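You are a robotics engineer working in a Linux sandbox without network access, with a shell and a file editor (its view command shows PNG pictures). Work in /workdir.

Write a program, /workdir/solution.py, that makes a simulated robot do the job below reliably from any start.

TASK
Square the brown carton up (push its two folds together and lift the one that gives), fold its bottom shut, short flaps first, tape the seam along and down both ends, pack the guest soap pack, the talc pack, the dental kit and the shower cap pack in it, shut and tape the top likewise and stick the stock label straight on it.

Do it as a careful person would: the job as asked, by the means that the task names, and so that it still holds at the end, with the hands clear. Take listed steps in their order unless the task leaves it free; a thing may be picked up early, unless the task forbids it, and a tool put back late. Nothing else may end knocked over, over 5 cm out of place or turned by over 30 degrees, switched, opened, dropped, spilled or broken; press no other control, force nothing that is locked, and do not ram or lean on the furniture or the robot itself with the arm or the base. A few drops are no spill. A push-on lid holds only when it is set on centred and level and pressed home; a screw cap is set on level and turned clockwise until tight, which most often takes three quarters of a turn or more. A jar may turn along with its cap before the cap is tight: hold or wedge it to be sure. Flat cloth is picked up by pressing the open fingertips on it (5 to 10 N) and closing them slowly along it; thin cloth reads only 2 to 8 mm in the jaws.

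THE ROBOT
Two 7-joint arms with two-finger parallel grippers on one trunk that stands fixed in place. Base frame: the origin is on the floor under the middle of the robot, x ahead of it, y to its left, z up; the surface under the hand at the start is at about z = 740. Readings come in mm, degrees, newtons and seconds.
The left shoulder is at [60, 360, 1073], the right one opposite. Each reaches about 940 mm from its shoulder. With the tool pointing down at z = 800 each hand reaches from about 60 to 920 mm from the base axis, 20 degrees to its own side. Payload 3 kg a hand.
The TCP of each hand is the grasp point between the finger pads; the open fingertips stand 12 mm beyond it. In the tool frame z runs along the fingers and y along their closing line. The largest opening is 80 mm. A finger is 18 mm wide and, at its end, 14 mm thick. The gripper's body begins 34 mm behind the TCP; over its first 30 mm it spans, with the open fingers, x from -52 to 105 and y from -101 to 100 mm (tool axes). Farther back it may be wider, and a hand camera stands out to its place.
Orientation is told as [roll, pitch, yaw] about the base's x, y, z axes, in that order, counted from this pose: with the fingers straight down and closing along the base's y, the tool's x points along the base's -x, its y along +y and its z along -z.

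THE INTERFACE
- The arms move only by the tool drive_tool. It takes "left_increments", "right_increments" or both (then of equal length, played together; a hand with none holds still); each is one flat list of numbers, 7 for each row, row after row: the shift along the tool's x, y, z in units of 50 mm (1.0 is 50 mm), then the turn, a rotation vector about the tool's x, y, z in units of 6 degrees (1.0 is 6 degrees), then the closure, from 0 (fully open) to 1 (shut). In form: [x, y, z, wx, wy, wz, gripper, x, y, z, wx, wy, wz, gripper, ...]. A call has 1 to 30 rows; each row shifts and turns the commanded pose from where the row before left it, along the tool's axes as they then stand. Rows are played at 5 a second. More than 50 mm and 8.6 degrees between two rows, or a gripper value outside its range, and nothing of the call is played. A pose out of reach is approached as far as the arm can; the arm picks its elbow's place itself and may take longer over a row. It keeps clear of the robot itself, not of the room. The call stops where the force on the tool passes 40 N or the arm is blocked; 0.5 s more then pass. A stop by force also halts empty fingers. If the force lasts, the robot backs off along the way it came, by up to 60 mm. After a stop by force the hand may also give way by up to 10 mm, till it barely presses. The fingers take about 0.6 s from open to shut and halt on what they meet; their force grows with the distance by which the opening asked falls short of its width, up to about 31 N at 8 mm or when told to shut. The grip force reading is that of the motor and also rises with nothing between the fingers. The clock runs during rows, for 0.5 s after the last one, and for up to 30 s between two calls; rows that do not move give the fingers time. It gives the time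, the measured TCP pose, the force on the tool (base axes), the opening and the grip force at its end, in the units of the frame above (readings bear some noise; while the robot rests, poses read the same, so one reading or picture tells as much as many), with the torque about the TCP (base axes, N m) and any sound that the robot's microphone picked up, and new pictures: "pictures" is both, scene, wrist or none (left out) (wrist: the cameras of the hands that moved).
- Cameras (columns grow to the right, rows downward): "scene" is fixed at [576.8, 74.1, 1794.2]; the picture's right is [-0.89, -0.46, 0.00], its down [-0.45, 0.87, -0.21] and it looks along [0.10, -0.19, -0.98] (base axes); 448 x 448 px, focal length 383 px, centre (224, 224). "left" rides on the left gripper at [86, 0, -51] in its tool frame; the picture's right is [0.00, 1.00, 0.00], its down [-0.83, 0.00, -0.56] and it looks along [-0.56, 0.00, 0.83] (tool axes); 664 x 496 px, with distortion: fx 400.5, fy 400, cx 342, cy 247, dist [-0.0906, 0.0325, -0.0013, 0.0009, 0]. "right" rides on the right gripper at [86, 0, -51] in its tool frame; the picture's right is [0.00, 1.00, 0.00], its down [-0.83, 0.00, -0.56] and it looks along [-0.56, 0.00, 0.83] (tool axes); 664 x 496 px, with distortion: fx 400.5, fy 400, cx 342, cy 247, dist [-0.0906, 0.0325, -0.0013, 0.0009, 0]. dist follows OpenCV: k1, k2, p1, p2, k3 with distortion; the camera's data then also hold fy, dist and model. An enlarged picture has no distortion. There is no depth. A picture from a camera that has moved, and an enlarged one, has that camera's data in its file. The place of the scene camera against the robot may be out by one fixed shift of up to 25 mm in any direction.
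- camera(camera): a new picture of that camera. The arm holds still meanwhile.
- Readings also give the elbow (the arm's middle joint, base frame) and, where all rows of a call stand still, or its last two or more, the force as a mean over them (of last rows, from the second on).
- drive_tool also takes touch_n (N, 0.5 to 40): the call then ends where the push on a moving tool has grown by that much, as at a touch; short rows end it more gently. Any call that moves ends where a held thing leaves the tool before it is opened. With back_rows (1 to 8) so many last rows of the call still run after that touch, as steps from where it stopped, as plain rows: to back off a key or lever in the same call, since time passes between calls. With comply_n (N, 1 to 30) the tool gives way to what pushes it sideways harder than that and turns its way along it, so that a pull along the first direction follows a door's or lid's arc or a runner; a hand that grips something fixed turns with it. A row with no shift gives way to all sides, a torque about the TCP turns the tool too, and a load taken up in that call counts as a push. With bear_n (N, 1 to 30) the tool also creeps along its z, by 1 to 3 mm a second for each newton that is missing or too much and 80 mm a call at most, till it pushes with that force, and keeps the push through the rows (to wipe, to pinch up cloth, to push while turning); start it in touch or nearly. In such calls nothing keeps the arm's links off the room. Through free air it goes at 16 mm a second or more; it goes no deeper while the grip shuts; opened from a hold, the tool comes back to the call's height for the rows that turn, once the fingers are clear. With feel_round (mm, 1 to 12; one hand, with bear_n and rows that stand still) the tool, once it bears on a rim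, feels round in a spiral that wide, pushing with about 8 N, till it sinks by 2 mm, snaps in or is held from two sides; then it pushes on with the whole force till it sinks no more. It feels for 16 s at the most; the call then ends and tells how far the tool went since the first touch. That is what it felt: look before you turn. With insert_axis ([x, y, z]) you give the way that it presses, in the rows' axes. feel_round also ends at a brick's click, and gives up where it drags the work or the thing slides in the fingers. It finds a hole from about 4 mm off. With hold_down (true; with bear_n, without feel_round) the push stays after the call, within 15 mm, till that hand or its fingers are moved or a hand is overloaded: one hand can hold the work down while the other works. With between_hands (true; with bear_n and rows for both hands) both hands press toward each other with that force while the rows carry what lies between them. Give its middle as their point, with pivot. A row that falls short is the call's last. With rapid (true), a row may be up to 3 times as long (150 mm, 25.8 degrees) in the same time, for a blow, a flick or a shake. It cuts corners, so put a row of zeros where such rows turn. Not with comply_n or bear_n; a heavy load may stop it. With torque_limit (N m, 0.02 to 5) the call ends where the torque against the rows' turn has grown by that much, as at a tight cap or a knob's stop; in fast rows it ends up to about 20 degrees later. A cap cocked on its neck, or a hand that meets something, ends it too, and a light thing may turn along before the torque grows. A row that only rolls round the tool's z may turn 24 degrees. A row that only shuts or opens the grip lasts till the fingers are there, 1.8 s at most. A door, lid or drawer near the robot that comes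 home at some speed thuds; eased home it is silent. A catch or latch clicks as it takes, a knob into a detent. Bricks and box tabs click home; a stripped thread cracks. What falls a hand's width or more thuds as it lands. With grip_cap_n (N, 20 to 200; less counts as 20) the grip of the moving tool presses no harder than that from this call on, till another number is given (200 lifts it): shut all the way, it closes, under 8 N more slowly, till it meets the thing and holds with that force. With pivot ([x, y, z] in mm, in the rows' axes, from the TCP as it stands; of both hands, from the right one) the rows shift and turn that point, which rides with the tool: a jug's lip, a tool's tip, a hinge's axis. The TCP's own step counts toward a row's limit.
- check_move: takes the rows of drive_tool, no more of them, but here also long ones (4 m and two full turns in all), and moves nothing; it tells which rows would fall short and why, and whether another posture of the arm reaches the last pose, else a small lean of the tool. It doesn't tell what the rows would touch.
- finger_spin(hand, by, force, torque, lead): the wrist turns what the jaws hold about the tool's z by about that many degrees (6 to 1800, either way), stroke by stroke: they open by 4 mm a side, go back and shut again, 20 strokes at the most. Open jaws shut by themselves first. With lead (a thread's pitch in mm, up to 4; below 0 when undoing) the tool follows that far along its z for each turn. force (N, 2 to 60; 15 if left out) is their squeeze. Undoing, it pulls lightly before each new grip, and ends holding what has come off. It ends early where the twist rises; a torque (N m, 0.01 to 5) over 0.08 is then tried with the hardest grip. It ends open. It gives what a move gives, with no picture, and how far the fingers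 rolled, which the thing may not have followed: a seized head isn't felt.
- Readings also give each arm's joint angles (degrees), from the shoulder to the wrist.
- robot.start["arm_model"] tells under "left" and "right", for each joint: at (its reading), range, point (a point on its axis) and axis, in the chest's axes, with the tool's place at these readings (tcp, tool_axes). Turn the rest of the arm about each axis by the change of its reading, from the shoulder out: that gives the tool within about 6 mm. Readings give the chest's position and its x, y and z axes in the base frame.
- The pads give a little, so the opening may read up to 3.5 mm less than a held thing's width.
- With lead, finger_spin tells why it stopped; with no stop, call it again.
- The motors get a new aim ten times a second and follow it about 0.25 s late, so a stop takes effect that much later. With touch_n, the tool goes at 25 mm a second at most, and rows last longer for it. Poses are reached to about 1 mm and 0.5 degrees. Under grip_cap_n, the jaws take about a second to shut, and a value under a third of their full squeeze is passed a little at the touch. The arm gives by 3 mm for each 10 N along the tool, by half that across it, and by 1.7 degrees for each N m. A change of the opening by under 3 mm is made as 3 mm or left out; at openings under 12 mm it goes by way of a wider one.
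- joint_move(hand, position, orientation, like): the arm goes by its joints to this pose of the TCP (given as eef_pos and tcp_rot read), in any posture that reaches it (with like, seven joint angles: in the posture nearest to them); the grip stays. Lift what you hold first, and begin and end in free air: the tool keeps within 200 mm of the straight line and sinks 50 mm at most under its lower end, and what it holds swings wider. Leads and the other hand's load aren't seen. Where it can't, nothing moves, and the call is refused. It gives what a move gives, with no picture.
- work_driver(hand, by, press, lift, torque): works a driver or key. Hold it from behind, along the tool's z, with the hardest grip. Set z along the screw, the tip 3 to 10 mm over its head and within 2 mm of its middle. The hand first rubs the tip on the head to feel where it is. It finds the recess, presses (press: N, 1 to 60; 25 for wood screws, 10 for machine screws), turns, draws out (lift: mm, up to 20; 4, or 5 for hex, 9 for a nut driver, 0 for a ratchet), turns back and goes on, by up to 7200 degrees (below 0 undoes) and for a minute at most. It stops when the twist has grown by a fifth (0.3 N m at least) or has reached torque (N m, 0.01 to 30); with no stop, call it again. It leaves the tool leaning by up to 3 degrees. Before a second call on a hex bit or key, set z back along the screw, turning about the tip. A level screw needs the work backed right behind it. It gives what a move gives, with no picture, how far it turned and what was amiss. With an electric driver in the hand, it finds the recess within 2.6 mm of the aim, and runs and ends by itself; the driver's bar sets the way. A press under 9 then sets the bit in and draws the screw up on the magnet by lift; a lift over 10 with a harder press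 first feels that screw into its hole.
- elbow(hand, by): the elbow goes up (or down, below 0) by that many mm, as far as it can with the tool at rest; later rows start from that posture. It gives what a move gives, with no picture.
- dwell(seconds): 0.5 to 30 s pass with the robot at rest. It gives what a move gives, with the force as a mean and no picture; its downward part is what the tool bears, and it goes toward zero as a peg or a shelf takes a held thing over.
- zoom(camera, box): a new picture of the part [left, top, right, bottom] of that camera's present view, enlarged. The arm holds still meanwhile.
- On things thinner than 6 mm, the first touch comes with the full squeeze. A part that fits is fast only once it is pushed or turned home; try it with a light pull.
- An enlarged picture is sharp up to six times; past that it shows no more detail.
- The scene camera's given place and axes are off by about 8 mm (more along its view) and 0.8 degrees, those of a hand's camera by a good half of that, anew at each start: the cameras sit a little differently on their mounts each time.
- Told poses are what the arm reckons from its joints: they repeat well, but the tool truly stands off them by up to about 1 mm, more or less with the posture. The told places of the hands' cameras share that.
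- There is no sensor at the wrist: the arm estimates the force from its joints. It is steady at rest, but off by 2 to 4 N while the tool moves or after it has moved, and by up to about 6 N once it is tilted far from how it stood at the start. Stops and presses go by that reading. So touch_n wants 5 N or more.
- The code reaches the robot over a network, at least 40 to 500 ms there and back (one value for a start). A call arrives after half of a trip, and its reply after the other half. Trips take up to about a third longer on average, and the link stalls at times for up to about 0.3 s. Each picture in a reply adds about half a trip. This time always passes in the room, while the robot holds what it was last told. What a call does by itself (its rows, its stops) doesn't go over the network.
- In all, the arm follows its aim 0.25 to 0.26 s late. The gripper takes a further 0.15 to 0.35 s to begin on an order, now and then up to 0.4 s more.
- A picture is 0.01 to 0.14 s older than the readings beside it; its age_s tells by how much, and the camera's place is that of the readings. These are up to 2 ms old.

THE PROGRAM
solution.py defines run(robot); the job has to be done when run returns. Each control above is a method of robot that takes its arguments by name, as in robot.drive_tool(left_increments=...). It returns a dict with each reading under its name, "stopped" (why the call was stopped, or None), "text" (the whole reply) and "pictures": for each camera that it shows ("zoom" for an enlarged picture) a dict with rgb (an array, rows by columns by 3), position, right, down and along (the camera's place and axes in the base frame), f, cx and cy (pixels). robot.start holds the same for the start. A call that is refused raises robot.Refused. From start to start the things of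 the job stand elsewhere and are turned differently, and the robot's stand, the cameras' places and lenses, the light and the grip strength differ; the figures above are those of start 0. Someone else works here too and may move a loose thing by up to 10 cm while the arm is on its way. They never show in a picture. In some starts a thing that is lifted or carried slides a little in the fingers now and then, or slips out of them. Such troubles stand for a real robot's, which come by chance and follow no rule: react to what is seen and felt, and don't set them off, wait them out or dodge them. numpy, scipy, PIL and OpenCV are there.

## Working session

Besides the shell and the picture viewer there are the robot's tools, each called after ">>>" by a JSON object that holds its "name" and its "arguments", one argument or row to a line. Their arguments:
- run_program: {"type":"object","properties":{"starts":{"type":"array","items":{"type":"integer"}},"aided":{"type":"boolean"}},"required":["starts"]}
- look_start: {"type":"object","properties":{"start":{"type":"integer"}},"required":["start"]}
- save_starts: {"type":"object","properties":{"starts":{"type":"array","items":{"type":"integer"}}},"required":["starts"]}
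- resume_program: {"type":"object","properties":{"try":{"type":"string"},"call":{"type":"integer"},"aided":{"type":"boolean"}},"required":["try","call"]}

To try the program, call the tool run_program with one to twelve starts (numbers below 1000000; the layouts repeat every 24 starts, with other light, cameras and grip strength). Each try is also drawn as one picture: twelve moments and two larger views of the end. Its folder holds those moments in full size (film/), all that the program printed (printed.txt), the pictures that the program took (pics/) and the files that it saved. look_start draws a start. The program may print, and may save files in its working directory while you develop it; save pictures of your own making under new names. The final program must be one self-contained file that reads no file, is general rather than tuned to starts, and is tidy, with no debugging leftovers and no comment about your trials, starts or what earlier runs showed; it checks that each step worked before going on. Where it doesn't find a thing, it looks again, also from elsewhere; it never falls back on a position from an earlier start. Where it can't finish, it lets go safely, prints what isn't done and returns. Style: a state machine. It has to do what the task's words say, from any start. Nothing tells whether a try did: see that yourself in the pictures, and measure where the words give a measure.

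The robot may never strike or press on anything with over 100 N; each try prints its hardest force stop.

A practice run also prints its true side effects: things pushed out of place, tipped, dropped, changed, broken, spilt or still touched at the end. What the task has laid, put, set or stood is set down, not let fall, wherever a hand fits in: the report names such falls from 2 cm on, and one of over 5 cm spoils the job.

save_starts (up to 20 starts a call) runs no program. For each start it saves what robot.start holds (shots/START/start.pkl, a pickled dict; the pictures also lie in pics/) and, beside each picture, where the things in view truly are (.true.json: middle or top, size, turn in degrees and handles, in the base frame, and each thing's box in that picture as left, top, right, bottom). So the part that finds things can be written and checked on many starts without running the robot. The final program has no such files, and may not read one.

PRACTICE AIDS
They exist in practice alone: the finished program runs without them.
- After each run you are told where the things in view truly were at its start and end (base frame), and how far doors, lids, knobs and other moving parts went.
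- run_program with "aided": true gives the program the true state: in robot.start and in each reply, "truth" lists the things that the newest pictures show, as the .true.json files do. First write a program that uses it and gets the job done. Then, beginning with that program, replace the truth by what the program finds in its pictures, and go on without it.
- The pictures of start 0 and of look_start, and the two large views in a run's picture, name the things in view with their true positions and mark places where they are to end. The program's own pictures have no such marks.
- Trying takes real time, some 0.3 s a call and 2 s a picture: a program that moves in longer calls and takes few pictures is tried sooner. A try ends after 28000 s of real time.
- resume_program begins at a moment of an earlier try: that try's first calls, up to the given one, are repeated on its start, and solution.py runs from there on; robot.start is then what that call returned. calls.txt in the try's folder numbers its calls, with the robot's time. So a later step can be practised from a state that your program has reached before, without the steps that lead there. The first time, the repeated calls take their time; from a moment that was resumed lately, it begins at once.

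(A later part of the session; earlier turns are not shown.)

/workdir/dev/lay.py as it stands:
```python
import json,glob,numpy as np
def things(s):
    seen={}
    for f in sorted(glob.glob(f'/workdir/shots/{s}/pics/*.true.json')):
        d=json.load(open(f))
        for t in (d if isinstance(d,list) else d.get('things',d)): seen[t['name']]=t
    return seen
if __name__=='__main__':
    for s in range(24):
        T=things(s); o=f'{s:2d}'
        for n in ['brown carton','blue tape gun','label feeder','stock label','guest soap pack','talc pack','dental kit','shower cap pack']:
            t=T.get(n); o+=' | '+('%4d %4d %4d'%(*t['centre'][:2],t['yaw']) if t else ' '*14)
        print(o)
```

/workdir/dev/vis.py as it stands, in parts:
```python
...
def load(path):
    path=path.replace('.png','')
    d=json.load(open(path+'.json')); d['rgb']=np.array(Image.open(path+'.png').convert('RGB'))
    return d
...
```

```bash
cd /workdir/dev; cat dbg.py; for f in e9 e10 e11 e12 e13 e14 e15; do echo "---- $f"; cat $f.py; done
```

```text
np.set_printoptions(precision=1, suppress=True, linewidth=200)
def st(a, tag='', hands=HANDS):
    s=f"[{tag}] t={a.now['time_s']}"
    for h in hands:
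        s+=f" {h[0].upper()}: p={np.array(a.now[h+'_eef_pos'])} e={a.at(h)[:3,3]-a.aim[h][:3,3]} F={a.force(h)} o={a.opening(h)}"
    if a.now['stopped']: s+=' STOP '+str(a.now['stopped'])[:90]
    print(s)
def truth(r): return {t['name'].replace('brown carton ',''):t for t in r.get('truth',[])}
def cst(r):
    T=truth(r); s='   '
    for n,t in T.items():
        if 'now' in t: s+=f"{''.join(w[:2] for w in n.split())}={t['now']:g} "
    if 'brown carton' in T:
        t=T['brown carton']; s+=f"C={t['centre']} yaw={t['yaw']} tilt={t['tilt']}"
    print(s)
_play=Arms.play
def _p(self,paths,pictures=None,**o):
    want={h:p[-1][0] for h,p in paths.items()}
    r=_play(self,paths,pictures,**o)
    extra=[l for l in r['text'].split('\n') if not l.startswith(('time_s','left_','right_','chest','left joints','right joints','stopped in row','stops so far','hardest press'))]
    if extra: print('     TEXT',' / '.join(extra)[:300])
    for h in want:
        d,g=gap(want[h],self.at(h))
        if h+' hand out of reach' in r['text']: print('     SHORT',h,round(d),round(g),r[h+'_joint angles'])
    return r
Arms.play=_p
def wall(r):
    T=truth(r); t=T.get('left wall') or T.get('right wall') or {}
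    c=T.get('brown carton',{})
    print('      wall',t.get('now'),'back',T.get('back wall',{}).get('now'),c.get('centre'),c.get('yaw'),c.get('tilt'))
sin=lambda d: math.sin(math.radians(d)); cos=lambda d: math.cos(math.radians(d))
def names(r): print('     things:',[ (t['name'],t.get('centre'),t.get('size')) for t in r.get('truth',[]) if 'tape' in t['name']])
def flaps(r):
    T=truth(r); s='      '
    for n,t in sorted(T.items()):
        if 'now' in t: s+=f"{''.join(w[0] for w in n.split())}={t['now']:g} "
    c=T.get('brown carton',{}); print(s,c.get('centre'),c.get('yaw'),c.get('tilt'))
_play2=Arms.play
def _p2(self,paths,pictures=None,**o):
    r=_play2(self,paths,pictures,**o)
    if STRICT and ('out of reach' in r['text'] or (r['stopped'] and 'touch_n' not in o)): print('ABORT',r['stopped']); raise SystemExit
    return r
STRICT=True
Arms.play=_p2
---- e9
def run(robot):
    a=Arms(robot)
    u=turn(EZ,-88)@EX; v=np.cross(EZ,u); O=np.array([570,-146,740.])
    P=lambda uu,vv,z: O+uu*u+vv*v+z*EZ
    R=axes(-EZ,u)
    def hook(th,d):
        return pose(P(110+150*cos(th)+4+9,0,6+150*sin(th)-34-d),R)
    st(a,'start')
    for d in [-14,-10,-6,-3,0,3,6]:
        a.go(right=hook(80,d),step=5,rest=2); st(a,d)
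    wall(robot.camera(camera='scene'))
    L0=a.aim['left']
    for th in [90,100,110,120,135,150]:
        a.go(right=[hook(t,6) for t in np.linspace(th-10,th,5)[1:]],left=shifted(L0,-u*max(0,-12+75/math.tan(math.radians(180-th))+25)+EZ*max(0,th-110)*2),step=10,rest=2,pictures='scene'); st(a,th); wall(a.now)
    for th in [135,120,105,90]:
        a.go(right=[hook(t,0) for t in np.linspace(th+15,th,5)[1:]],step=10,rest=2,pictures='scene'); st(a,th); wall(a.now)
    a.go(right=shifted(a.aim['right'],u*30+EZ*80),step=10,rest=2,pictures='scene'); wall(a.now)
    robot.dwell(seconds=20); wall(robot.camera(camera='scene'))
---- e10
def run(robot):
    a=Arms(robot)
    u=turn(EZ,-89)@EX; v=np.cross(EZ,u); O=np.array([568,-98,819.])
    def pair(O,r,d):
        x=turn(u,-r)@EZ
        return dict(left=pose(O-u*(114+12+d),axes(u,x)),right=pose(O+u*(114+12+d),axes(-u,x)))
    a.go(left=shifted(a.aim['left'],[0,20,100]),right=shifted(a.aim['right'],[0,0,10]),grip={'left':.4,'right':.4})
    a.go(**pair(O+[0,0,120],0,30)); st(a,'above')
    a.go(**pair(O,0,10),rest=2,pictures='scene'); st(a,'beside'); flaps(a.now)
    for d in (0,-2,-4):
        a.go(**pair(O,0,d),step=4,rest=2); st(a,d)
    O2=np.array([580,-170,900.])
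    a.go(**pair(O+[0,0,80],0,-4),step=15,rest=2,pictures='scene'); st(a,'lifted'); flaps(a.now)
    a.go(**pair(O2,90,-4),step=15,spin=6,rest=2,pictures='scene'); st(a,'turned'); flaps(a.now)
    for z in (872,868,866):
        O2[2]=z; a.go(**pair(O2,90,-4),step=8,rest=2); st(a,z)
    a.go(**pair(O2,90,25),step=8,rest=2,pictures='scene'); st(a,'free'); flaps(a.now)
    a.go(**pair(O2+[0,0,220],90,60),pictures='scene'); st(a,'free'); flaps(a.now)
    for t in a.now['truth']:
        if 'flap' in t['name'] or 'wall' in t['name']: print(t['name'],t['centre'],t['pivot'])
---- e11
def run(robot):
    a=Arms(robot)
    J=lambda t: print(t,a.now['left_joint angles'],a.now['right_joint angles'],a.now['left_elbow'],a.now['right_elbow'])
    J('start')
    u=turn(EZ,-89)@EX; v=np.cross(EZ,u); O=np.array([568,-98,819.])
    def pair(O,r,d):
        x=turn(u,-r)@EZ
        return dict(left=pose(O-u*(114+12+d),axes(u,x)),right=pose(O+u*(114+12+d),axes(-u,x)))
    a.go(left=shifted(a.aim['left'],[0,20,100]),right=shifted(a.aim['right'],[0,0,10]),grip={'left':.4,'right':.4}); J('up')
    G=pair(O+[0,0,120],0,30); A=dict(a.aim)
    for s in (.25,.5,.75):
        a.go(**{h:blend(A[h],G[h],s) for h in HANDS}); J(s)
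    for h,like in (('left',[-18,46,23,120,84,74,17]),('right',[-10,45,16,120,88,79,17])):
        pass
    path=[(blend(a.aim['right'],G['right'],s),.4) for s in (.33,.66,1)]
    print(robot.check_move(right_increments=a.rows('right',path)))
---- e12
def run(robot):
    a=Arms(robot)
    u=turn(EZ,-89)@EX; O=np.array([580,-170,913.])
    def hand(h,ang,rho,off=12):
        n=u if h=='left' else -u
        R=axes(n*sin(25)-EZ*cos(25),-np.cross(EZ,u))
        tip=np.array([0,47*np.sign(R[:,1]@n),8])
        p=O-110*n+rho*(n*sin(ang)+EZ*cos(ang))+off*(-n*cos(ang)+EZ*sin(ang))
        return pose(p-R@tip,R)
    rho=lambda t: np.interp(t,[0,60,90,135],[58,48,42,36])
    a.go(**{h:shifted(a.aim[h],[0,SIDE[h]*60,0]) for h in HANDS})
    a.go(**{h:hand(h,0,90,90) for h in HANDS},grip={'left':0,'right':0})
    a.go(**{h:hand(h,0,58,25) for h in HANDS}); st(a,'ready')
    last=0
    for t in (0,20,45,70,90,110,125,135,145):
        a.go(**{h:[hand(h,s,rho(s)) for s in np.linspace(last,t,5)[1:]] for h in HANDS},step=10,rest=3,pictures='scene'); st(a,t); flaps(a.now); last=t
    a.go(**{h:[hand(h,s,rho(s)) for s in (120,100,80,60,40)] for h in HANDS},step=15,rest=3,pictures='scene'); st(a,'back'); flaps(a.now)
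    robot.dwell(seconds=10); flaps(robot.camera(camera='scene'))
---- e13
def run(robot):
    a=Arms(robot)
    u=turn(EZ,-89)@EX; O=np.array([580,-170,913.])
    def hand(h,ang,rho,off=12):
        n=u if h=='left' else -u
        t=np.interp(ang,[135,165],[25,12])
        R=axes(n*sin(t)-EZ*cos(t),-np.cross(EZ,u))
        tip=np.array([0,47*np.sign(R[:,1]@n),8])
        p=O-110*n+rho*(n*sin(ang)+EZ*cos(ang))+off*(-n*cos(ang)+EZ*sin(ang))
        return pose(p-R@tip,R)
    rho=lambda t: np.interp(t,[0,60,90,135],[58,48,42,36])
    last=145
    for t in (155,162,170,178):
        a.go(**{h:[hand(h,s,rho(s)) for s in np.linspace(last,t,5)[1:]] for h in HANDS},step=10,rest=3,pictures='scene'); st(a,t); flaps(a.now); last=t
    a.go(**{h:[hand(h,s,rho(s)) for s in (160,140,120,100,80,60,40)] for h in HANDS},step=15,rest=3,pictures='scene'); st(a,'back'); flaps(a.now)
    a.go(**{h:shifted(a.aim[h],[0,SIDE[h]*60,100]) for h in HANDS},pictures='both'); flaps(a.now)
---- e14
def run(robot):
    a=Arms(robot)
    C=pose([580,-170,740],turn(EZ,-89)); C2=pose([600,-170,740],turn(EZ,-180))
    H=pose([0,77,236],axes(-EZ,EX))
    a.go(left=pose([560,200,1050],DOWN),right=shifted(C@H,[0,0,70]),grip={'right':.5})
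    a.go(right=C@H,step=20); a.jaws('right',0); st(a,'pinched')
    a.go(right=[blend(C,C2,s)@H for s in np.linspace(0,1,13)[1:]],rest=2); st(a,'turned')
    a.jaws('right',40); a.go(right=shifted(a.aim['right'],[0,0,70]),pictures='scene'); flaps(a.now)
    O=np.array([600,-170,917.])
    def hand(h,ang,rho,off):
        n=-EY*SIDE[h]
        R=axes(-EZ,n)
        p=O-75*n+rho*(n*sin(ang)+EZ*cos(ang))+off*(-n*cos(ang)+EZ*sin(ang))
        return pose(p-R@[0,0,6],axes(-EZ,-n))
    a.go(**{h:hand(h,0,120,-20) for h in HANDS},grip={'left':.5,'right':.5}); st(a,'above')
    a.go(**{h:hand(h,0,60,-20) for h in HANDS},step=20); st(a,'in')
    last=0
    for t in (-20,-45,-70,-90,-110):
        a.go(**{h:[hand(h,s,60,-9) for s in np.linspace(last,t,5)[1:]] for h in HANDS},step=10,rest=3,pictures='scene'); st(a,t); flaps(a.now); last=t
        if a.now['stopped']: break
    a.go(**{h:[hand(h,s,60,-12) for s in np.linspace(last,0,8)[1:]] for h in HANDS},step=15,rest=3,pictures='scene'); st(a,'back'); flaps(a.now)
---- e15
def run(robot):
    a=Arms(robot)
    O=np.array([600,-170,917.])
    def hand(h,ang,rho,off):
        n=-EY*SIDE[h]; t=np.interp(ang,[-57,30],[40,40])
        R=axes(n*sin(t)-EZ*cos(t),-n-EZ*.5)
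        p=O-75*n+rho*(n*sin(ang)+EZ*cos(ang))+off*(-n*cos(ang)+EZ*sin(ang))
        return pose(p-R@[0,0,4],R)
    a.go(**{h:[hand(h,0,130,80),hand(h,0,62,25)] for h in HANDS},grip={'left':.2,'right':.2}); st(a,'in')
    last=0
    for t in (45,88):
        a.go(**{h:[hand(h,s,np.interp(s,[0,80],[62,45]),14) for s in np.linspace(last,t,7)[1:]] for h in HANDS},step=12,rest=3,pictures='scene'); st(a,t); flaps(a.now); last=t
    def back(): a.go(**{h:[hand(h,s,50,14) for s in (70,50,30,10)] for h in HANDS},step=15,rest=2,pictures='scene'); st(a,'back'); flaps(a.now)
    back()
    a.go(**{h:[hand(h,s,45,14) for s in (30,50,70,88)] for h in HANDS},step=12,rest=2)
    robot.dwell(seconds=30); flaps(robot.camera(camera='scene'))
    back()
    a.go(**{h:shifted(a.aim[h],[0,SIDE[h]*150,80]) for h in HANDS})
    R=axes([sin(20),0,-cos(20)],-EX)
    hold=lambda z: pose(np.array([515,-170,z])-R@[0,0,9],R)
    a.go(left=hold(1010),grip={'left':.2})
    for z,g in ((960,.25),(940,.4),(930,.5),(924,.5),(920,.5)):
        a.go(left=hold(z),grip={'left':g},step=8,rest=2,pictures='scene'); st(a,z,['left']); flaps(a.now)
```

```bash
cd /workdir/dev; for f in e20 e21 e22 e24 e25 e26 e27 e32; do echo "---- $f"; cat $f.py; done; python3 lay.py; python3 -c "
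import json
d=json.load(open('/workdir/shots/6/pics/000_scene.true.json'))
for t in (d if isinstance(d,list) else d['things']): print(t)"
```

```text
---- e20
def run(robot):
    a=Arms(robot)
    a.grip['right']=1; a.grip['left']=.5
    a.aim['right']=gun(718,890,90)
    a.go(right=[pressed(725.5,z,0,90,6) for z in (893,913)],step=5,rest=2); tq(a,'wall')
    for t0 in (0,30,60):
        a.go(right=[pressed(705+20.5*cos(t),913+20.5*sin(t),t,90-t/9,np.interp(t,[0,45,90],[6,7,11])) for t in t0+np.array([10,20,30])],step=4,rest=2); tq(a,f'round {t0+30}')
    a.go(right=pressed(630,933.5,90,80,11),step=8,rest=2); tq(a,'top')
    R=axes([0,-sin(45),-cos(45)],EY)
    side=lambda z: pose(np.array([620,-170+55,z])-R@[0,0,4],R)
    a.go(left=[shifted(a.aim['left'],[-10,0,40]),shifted(a.aim['left'],[-10,150,80]),shifted(side(960),[0,40,20]),side(945)],grip={'left':0})
    a.go(left=side(924),step=5,rest=2); tq(a,'left on')
    for x,p,F in ((580,65,9),(530,45,7),(493,30,7)):
        a.go(right=pressed(x,933.5,90,p,F),step=8,spin=3,rest=2); tq(a,f'top {x}')
    for t0 in (90,120,150):
        a.go(right=[pressed(493+20.5*cos(t),913+20.5*sin(t),t,np.interp(t,[90,180],[30,10]),7) for t in t0+np.array([10,20,30])],step=4,rest=2); tq(a,f'round {t0+30}')
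    for z in (900,880,862):
        a.go(right=pressed(472.5,z,180,10,7),step=5,rest=2); tq(a,f'z {z}')
    for p in (20,30,36,42,48,54):
        a.go(right=pressed(472.5-max(0,p-42)*.4,862,180,p,5),spin=2,rest=2); tq(a,f'psi {p}')
    a.go(right=gun(440,862,50),step=5,rest=2); tq(a,'away')
    a.go(right=gun(400,900,50),step=10,rest=2); tq(a,'away')
    a.go(left=shifted(a.aim['left'],[0,100,100]))
    a.go(left=camera_pose([400,60,1080],[520,-170,900],[0,0,-1]),pictures='wrist')
    a.go(left=camera_pose([790,-20,1120],[700,-170,900],[0,0,-1]),pictures='both'); flaps(a.now)
---- e21
def run(robot):
    a=Arms(robot)
    a.grip['right']=1; a.grip['left']=0
    a.aim['right']=pressed(493,933.5,90,30,7)
    R=axes([0,-sin(45),-cos(45)],EY)
    a.aim['left']=pose(np.array([620,-170+55,924])-R@[0,0,4],R)
    a.go(left=shifted(a.aim['left'],[0,0,2]))
    for x,z,p in ((480,925,30),(471,915,25),(470,902,20)):
        a.go(right=gun(x,z,p),step=4,spin=3,rest=2); tq(a,f'{x} {z}')
    for z in (900,880,862):
        a.go(right=pressed(472.5,z,180,20,7),step=5,rest=2); tq(a,f'z {z}')
    for p in (30,36,42,48,54,60):
        a.go(right=pressed(472.5-max(0,p-51)*.4,862,180,p,5),spin=2,rest=2); tq(a,f'psi {p}')
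    a.go(right=gun(455,862,60),step=5,rest=2); tq(a,'away')
    a.go(right=gun(440,862,60),step=5,rest=2); tq(a,'away')
    a.go(right=gun(400,900,60),step=10,rest=2); tq(a,'away')
    a.go(left=shifted(a.aim['left'],[0,100,100]))
    a.go(right=gun(400,950,60,-350),step=30)
    a.go(left=camera_pose([330,0,1050],[490,-170,880],[0,0,-1]),pictures='both'); flaps(a.now)
---- e22
def run(robot):
    a=Arms(robot)
    a.grip['right']=1; a.grip['left']=0
    a.aim['right']=gun(400,900,60)
    R=axes([0,-sin(45),-cos(45)],EY)
    a.aim['left']=pose(np.array([620,-170+55,926])-R@[0,0,4],R)
    a.go(left=[shifted(a.aim['left'],[0,0,40]),shifted(a.aim['left'],[0,200,100])])
    G=pose([701,-497,769],turn(EZ,4))
    a.go(right=[gun(420,1000,60,-330),shifted(G@H,[0,0,250])])
    a.go(right=[shifted(G@H,[0,0,30])])
    a.go(right=shifted(G@H,[0,0,0]),step=6,rest=2); st(a,'down')
    a.jaws('right',56); a.go(right=shifted(G@H,[0,0,250]),pictures='scene'); flaps(a.now); names(a.now)
    C=np.array([599,-170,859.])
    def hands(half,roll,lift=0):
        return {h:pose(C+[0,SIDE[h]*(half+12),lift],turn(EY,roll)@axes([0,-SIDE[h],0],-EZ)) for h in HANDS}
    g={h:1-60/80 for h in HANDS}
    a.go(**hands(140,90,150),grip=g); st(a,'side')
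    a.go(**hands(140,0,100)); st(a,'side')
    a.go(**hands(110,0,0),step=20,rest=2); st(a,'near')
    for w in (84,80,77,75):
        a.go(**hands(w,0),step=6,rest=2); st(a,f'w {w}')
    a.go(**hands(75,0,90),step=15,rest=2,pictures='scene'); st(a,'up'); flaps(a.now)
    for r in (60,120,180):
        a.go(**hands(75,r,90),spin=5,rest=2); st(a,f'roll {r}')
    a.go(**hands(75,180,-45),step=15,rest=2,pictures='scene'); st(a,'low'); flaps(a.now)
    for z in (-52,-56,-59):
        a.go(**hands(75,180,z),step=4,rest=2); st(a,f'z {z}')
    a.go(**hands(100,180,-57),step=8)
    a.go(**hands(140,180,100),pictures='scene'); flaps(a.now)
---- e24
SZ={'guest soap pack':(84,54,32),'talc pack':(88,48,34),'dental kit':(125,36,28),'shower cap pack':(70,50,28)}
def packs(r): print('     ',[(t['name'][:6],t['centre'],t['yaw'],t['tilt']) for t in r['truth'] if t['name'] in SZ])
def run(robot):
    a=Arms(robot)
    a.go(right=pose([500,-550,1050],DOWN))
    where={'guest soap pack':(646,119,22),'talc pack':(512,132,-113),'dental kit':(556,240,-16),'shower cap pack':(693,293,89)}
    K=pose([581,-151,740],turn(EZ,-2))
    P=22
    lean=axes([sin(P),0,-cos(P)],EX)
    for name,s,roll,z in (('talc pack',45,25,55),('guest soap pack',-5,0,44),('shower cap pack',0,0,68),('dental kit',0,0,96)):
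        x,y,yaw=where[name]; yaw=(yaw+90+30)%180-90-30
        L,W,Ht=SZ[name]
        G=pose([x,y,740+Ht-1],turn(EZ,yaw)@lean)
        a.go(left=shifted(G,[0,0,130]),grip={'left':1-min(80,W+24)/80})
        a.go(left=G,step=25); a.jaws('left',0); st(a,name,['left'])
        D=K@pose([8,s,z],turn(EX,roll)@lean)
        a.go(left=[shifted(G,[0,0,220]),K@pose([8,s/2,225],turn(EX,roll)@lean),K@pose([8,s,z+50],turn(EX,roll)@lean)]); st(a,'over',['left'])
        a.go(left=D,step=8,rest=2); st(a,'down',['left'])
        a.jaws('left',W+8); st(a,'open',['left'])
        a.go(left=[shifted(D,[0,0,50]),shifted(D,[0,0,180])],step=20)
        a.go(left=shifted(a.aim['left'],[-30,250,30]),pictures='scene'); flaps(a.now); packs(a.now)
---- e25
def run(robot):
    a=Arms(robot)
    K=pose([582,-151,740],turn(EZ,-2))
    P=22
    lean=axes([sin(P),0,-cos(P)],EX)
    name,s,roll,z='dental kit',0,0,92
    x,y,yaw=556,240,164
    L,W,Ht=SZ[name]
    G=pose([x,y,740+Ht-1],turn(EZ,yaw)@lean)
    a.go(left=shifted(G,[0,0,130]),grip={'left':1-min(80,W+24)/80})
    a.go(left=G,step=25); a.jaws('left',0); st(a,name,['left']); print(a.now['left_joint angles'])
    D=K@pose([8,s,z],turn(EX,roll)@lean)
    a.go(left=[shifted(G,[0,0,220]),K@pose([8,s/2,225],turn(EX,roll)@lean),K@pose([8,s,z+50],turn(EX,roll)@lean)]); st(a,'over',['left'])
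    a.go(left=D,step=8,rest=2); st(a,'down',['left']); print(a.now['left_joint angles'])
    a.jaws('left',W+8); st(a,'open',['left'])
    a.go(left=[shifted(D,[0,0,50]),shifted(D,[0,0,180])],step=20)
    a.go(left=pose([580,100,1020],DOWN),pictures='scene'); flaps(a.now); packs(a.now)
    short(a,[582,-151,839],-40,(0,90,120,130,138))
    C=pose([582,-151,740],turn(EZ,-2)); C2=pose([600,-170,740],turn(EZ,90))
    d=np.array([-sin(37),0,cos(37)])
    H=pose(np.array([-77,0,102.5])+64*d,axes(-d,EY))
    a.go(left=pose([560,200,1050],DOWN),right=shifted(C@H,70*d+[0,0,30]),grip={'right':.5})
    a.go(right=[shifted(C@H,50*d),C@H],step=20); a.jaws('right',0); st(a,'pinched')
    a.go(right=[blend(C,C2,s)@H for s in np.linspace(0,1,13)[1:]],rest=2); st(a,'turned')
    a.jaws('right',40); a.go(right=a.aim['right']@pose([0,0,-70]),pictures='scene'); flaps(a.now)
    long(a,[600,-170,843],-40,(0,30,60,88))
    R=axes([sin(20),0,-cos(20)],-EX)
    hold=lambda z: pose(np.array([515,-170,z])-R@[0,0,9],R)
    a.go(left=hold(940),grip={'left':.2})
    for z,g in ((888,.25),(868,.4),(858,.5),(852,.5),(848,.5)):
        a.go(left=hold(z),grip={'left':g},step=8,rest=2,pictures='scene'); st(a,z,['left']); flaps(a.now)
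---- e26
def run(robot):
    a=Arms(robot)
    print(a.now['left_joint angles'],a.now['right_joint angles'])
    r=robot.joint_move(hand='left',position=[620,200,1020],orientation=[0,0,0],like=[15,10,0,115,0,55,15]); a.now=r; a.aim['left']=a.at('left'); print(r['time_s'],r['left_joint angles'],r['text'][-300:])
    a.go(right=pose([600,-480,1020],DOWN))
    C=pose([582,-151,740],turn(EZ,-2)); C2=pose([600,-170,740],turn(EZ,-90))
    d=np.array([-sin(27),0,cos(27)])
    H=pose(np.array([-77,0,102.5])+64*d,axes(-d,EY))
    a.go(left=shifted(C@H,70*d+[0,0,30]),grip={'left':.3})
    a.go(left=[shifted(C@H,50*d),C@H],step=20); a.jaws('left',0); st(a,'pinched'); print(a.now['left_joint angles'])
    a.go(left=[blend(C,C2,s)@H for s in np.linspace(0,1,13)[1:]],rest=2,pictures='scene'); st(a,'turned'); flaps(a.now); print(a.now['left_joint angles'])
    a.jaws('left',56); a.go(left=a.aim['left']@pose([0,0,-70]),pictures='scene'); flaps(a.now)
    long(a,[600,-170,843],-40,(0,30,60,88))
    R=axes([sin(20),0,-cos(20)],-EX)
    hold=lambda z: pose(np.array([515,-170,z])-R@[0,0,9],R)
    a.go(left=hold(940),grip={'left':.2})
    for z,g in ((888,.25),(868,.4),(858,.5),(852,.5),(848,.5)):
        a.go(left=hold(z),grip={'left':g},step=8,rest=2,pictures='scene'); st(a,z,['left']); flaps(a.now)
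---- e27
def run(robot):
    a=Arms(robot)
    O=np.array([582,-151,839.])
    def hand(h,ang,off=12):
        rho=np.interp(ang,[-40,0,60,90,135],[68,58,48,42,36])
        n=-EY*SIDE[h]
        t=np.interp(ang,[135,165],[25,12])
        R=axes(n*sin(t)-EZ*cos(t),-EX)
        tip=np.array([0,47*np.sign(R[:,1]@n),8])
        p=O-110*n+rho*(n*sin(ang)+EZ*cos(ang))+off*(-n*cos(ang)+EZ*sin(ang))
        return pose(p-R@tip,R)
    for h in HANDS: a.aim[h]=hand(h,138)
    def to(x,y,**o): a.go(**{h:[hand(h,s) for s in np.linspace(x,y,7)[1:]] for h in HANDS},step=10,rest=2,pictures='scene'); st(a,y); flaps(a.now)
    to(138,144); to(144,149)
    for w in (1,1,2,4):
        to(149,65)
        to(65,149)
        for i in range(w): robot.dwell(seconds=30)
        print('held',w*30)
    to(149,65)
    for i in range(3): robot.dwell(seconds=20); flaps(robot.camera(camera='scene'))
---- e32
def heard(r): return ' '.join(l for l in r['text'].split('\n') if l.startswith('heard'))
def run(robot):
    a=Arms(robot); a.grip['left']=.5; a.grip['right']=1
    print([k for k in robot.start if k not in ('pictures',)])
    cx,cy,Z=601.5,-164,845
    g=lambda x,z,p: gun(cx+x,Z+z,p,cy)
    for x in (130,127,124,121,118,115,112):
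        r=a.go(right=g(x,-48,90),step=3,rest=2); tq(a,f'x {x}')
        if 'rip' in heard(r): break
    print([k for k in r if k not in ('pictures',)])
    x-=3; a.go(right=g(x,-48,90),step=3,rest=2); tq(a,f'x {x}')
    for z in (-42,-36,-30,-24):
        a.go(right=g(x,z,90),step=3,rest=2); tq(a,f'z {z}')
    for x in (127,131,135,139,143,147,151,156,162,170):
        r=a.go(right=g(x,z,90),step=3,rest=2); tq(a,f'x {x}')
        if 'snap' in heard(r): break
 0 |  736 -215  -87 |                |  865  139  -56 |  843  124  -56 |  600   36 -112 |  702  232   49 |  717  -20 -122 |  586  151   29
 1 |  696 -190  -93 |                |  771   50  -90 |  745   50  -90 |  490   92   52 |  725  215   79 |  612  -33 -179 |  544  216 -146
 2 |  545 -319  -92 |                |  801  -62  -74 |  776  -69  -74 |  515  -61   32 |  500  142  104 |  645 -127   42 |  588   38   99
 3 |  648 -176  -56 |                |  882  103  -93 |  856  104  -93 |  745  182 -166 |  808  293 -146 |  602   67  -31 |  612  180   70
 4 |  510 -219  -82 |  590 -583    3 |                |  719  -51 -127 |  460  -29   89 |  662   80   75 |  489   94 -167 |  530  218  -41
 5 |  690 -199  -75 |                |  862   45  -67 |  839   35  -67 |  602  -15  -75 |  665  276  142 |  676   85   -8 |  560  112  180
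 6 |  594  -94  -78 |  701 -497    4 |                |  818   93  -61 |  638  109   29 |  518  127 -121 |  556  240  -16 |  693  293   89
 7 |  720 -225  -90 |                |  871    0  -90 |  845    0  -90 |  597   54  110 |  730  175  174 |  731  -37   31 |  564  163  -40
 8 |  720 -225  -90 |                |                |  845    0  -90 |  591   10   14 |  849  150 -114 |  690   10  -93 |  732  177   44
 9 |  658 -192  -72 |                |                |  877   26  -94 |  776  188   74 |  631  105 -171 |  675    0  168 |  671  190  153
10 |  661 -234  -55 |                |  890   -9  -92 |  864   -8  -92 |  592  -32  -85 |  775  177 -136 |  729   -5 -152 |  671  158   59
11 |  670 -225  -90 |                |  821    0  -90 |  795    0  -90 |  571  -33  -84 |  740  181  -57 |  597  138   81 |  510  119    9
12 |  649 -259  -53 |                |                |  838  -17  -82 |  628  -17   15 |  771  229 -144 |  752   30   83 |  597   79   -2
13 |  710 -209  -76 |                |  794   40  -95 |  768   42  -95 |  509  207  -33 |  645  209 -112 |  650   11 -108 |  761  169  -52
14 |  617 -159 -109 |                |  824   46  -65 |  801   35  -65 |  512  101 -105 |  754  230   79 |  659   90   25 |  613  194   -9
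15 |  620 -314  -94 |                |  841    7 -114 |  818   18 -114 |  531 -100  155 |  699   97  -67 |  698 -131   23 |  603  108  -85
16 |  479 -172 -107 |                |  674   55  -84 |  648   53  -84 |  416   75   44 |  543  147  -74 |  680 -105  -58 |  638  232   30
17 |  720 -225  -90 |                |                |  845    0  -90 |  572  -44  -19 |  729  181  -66 |  731   20  164 |  583  140 -135
18 |  724 -234 -102 |                |                |  903  -31  -93 |  649  -10 -104 |  741  210   88 |  776   35  141 |  620  119 -102
19 |  545 -194  -71 |                |  780   32  -81 |  754   28  -81 |  622   -1   99 |  735  225  133 |  596  188  -63 |  482  180  100
20 |  690 -149 -117 |  646 -539    8 |  754   91 -108 |  729   99 -108 |  507   98 -127 |  501  -32 -139 |  759  226  -10 |  574  252   63
21 |  648 -271  -92 |                |  895  -57 -109 |  871  -49 -109 |  769  -43  -90 |  607   -4 -115 |  686  -65  -86 |  582  106   54
22 |  670  -75  -90 |  684 -486   10 |                |  795  150  -90 |  564  201 -179 |  767  280 -146 |  708  109   79 |  610  302   86
23 |  720 -125  -90 |                |  871  100  -90 |  845  100  -90 |  731  327  -89 |  596  298 -110 |  747  103  120 |  646  192  102
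{'name': 'brown carton', 'centre': [594.0, -94.0, 742.0], 'size': [220.0, 101.0, 4.0], 'yaw': -78.0, 'tilt': 0, 'foot_top_z': [740.0, 743.0]}
{'name': 'guest soap pack', 'centre': [638.0, 109.0, 756.0], 'size': [84.0, 54.0, 32.0], 'yaw': 29.0, 'tilt': 0, 'foot_top_z': [740.0, 772.0], 'box': [165, 247, 192, 280]}
{'name': 'brown carton inside', 'top': [551.0, -104.0, 818.0], 'size': [208.0, 138.0], 'yaw': -78.0}
{'name': 'talc pack', 'centre': [518.0, 127.0, 757.0], 'size': [88.0, 48.0, 34.0], 'yaw': -121.0, 'tilt': 0, 'foot_top_z': [740.0, 774.0], 'box': [149, 286, 183, 318]}
{'name': 'dental kit', 'centre': [556.0, 240.0, 754.0], 'size': [125.0, 36.0, 28.0], 'yaw': -16.0, 'tilt': 0, 'foot_top_z': [740.0, 768.0], 'box': [116, 263, 147, 306]}
{'name': 'shower cap pack', 'centre': [693.0, 293.0, 754.0], 'size': [70.0, 50.0, 28.0], 'yaw': 89.0, 'tilt': 0, 'foot_top_z': [740.0, 768.0], 'box': [110, 228, 137, 248]}
{'name': 'stock label', 'centre': [818.0, 93.0, 815.0], 'size': [76.0, 114.0, 0.0], 'yaw': -61.0, 'tilt': 0, 'foot_top_z': [814.0, 816.0], 'box': [174, 182, 210, 224]}
{'name': 'brown carton back bottom flap', 'centre': [538.0, -259.0, 751.0], 'handles': [[517.0, -300.0, 751.0]], 'moves': 'turns', 'axis': [0.21, -0.98, 0.0], 'pivot': [576.0, -252.0, 751.0], 'now': 0.0, 'shut_open': [90.0, 0.0], 'box': [259, 313, 287, 329]}
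{'name': 'brown carton back wall', 'centre': [625.0, -241.0, 751.0], 'moves': 'turns', 'axis': [-0.98, -0.21, 0.0], 'pivot': [648.0, -349.0, 749.0], 'now': 178.0, 'shut_open': [90.0, 0.0], 'box': [254, 263, 328, 298]}
{'name': 'brown carton front bottom flap', 'centre': [508.0, -113.0, 742.0], 'handles': [[471.0, -84.0, 742.0]], 'moves': 'turns', 'axis': [-0.21, 0.98, 0.0], 'pivot': [545.0, -105.0, 742.0], 'now': 0.0, 'shut_open': [90.0, 0.0], 'box': [210, 313, 261, 333]}
{'name': 'brown carton left bottom flap', 'centre': [504.0, -78.0, 748.0], 'handles': [[480.0, -107.0, 749.0]], 'moves': 'turns', 'axis': [0.21, -0.98, 0.03], 'pivot': [541.0, -70.0, 748.0], 'now': 0.0, 'shut_open': [90.0, 0.0], 'box': [209, 302, 259, 332]}
{'name': 'brown carton left wall', 'centre': [587.0, -60.0, 748.0], 'moves': 'turns', 'axis': [-0.98, -0.21, 0.0], 'pivot': [603.0, -134.0, 749.0], 'now': 2.0, 'shut_open': [90.0, 0.0], 'box': [205, 270, 257, 306]}
{'name': 'brown carton back top flap', 'centre': [712.0, -223.0, 751.0], 'handles': [[741.0, -217.0, 751.0]], 'moves': 'turns', 'axis': [-0.21, 0.98, 0.0], 'pivot': [675.0, -231.0, 751.0], 'now': 0.0, 'shut_open': [90.0, 0.0], 'box': [253, 240, 324, 269]}
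{'name': 'brown carton front top flap', 'centre': [681.0, -76.0, 742.0], 'handles': [[711.0, -70.0, 742.0]], 'moves': 'turns', 'axis': [0.21, -0.98, 0.0], 'pivot': [644.0, -84.0, 742.0], 'now': 0.0, 'shut_open': [90.0, 0.0], 'box': [205, 245, 255, 269]}
{'name': 'brown carton left top flap', 'centre': [670.0, -43.0, 748.0], 'handles': [[699.0, -37.0, 748.0]], 'moves': 'turns', 'axis': [-0.21, 0.98, -0.03], 'pivot': [633.0, -50.0, 748.0], 'now': 0.0, 'shut_open': [90.0, 0.0], 'box': [205, 246, 253, 274]}
{'name': 'blue tape gun', 'centre': [701.0, -497.0, 769.0], 'size': [307.0, 125.0, 58.0], 'yaw': 4.0, 'tilt': 0, 'foot_top_z': [740.0, 798.0], 'handles': [[610.0, -522.0, 769.0]], 'box': [354, 219, 400, 322]}
```

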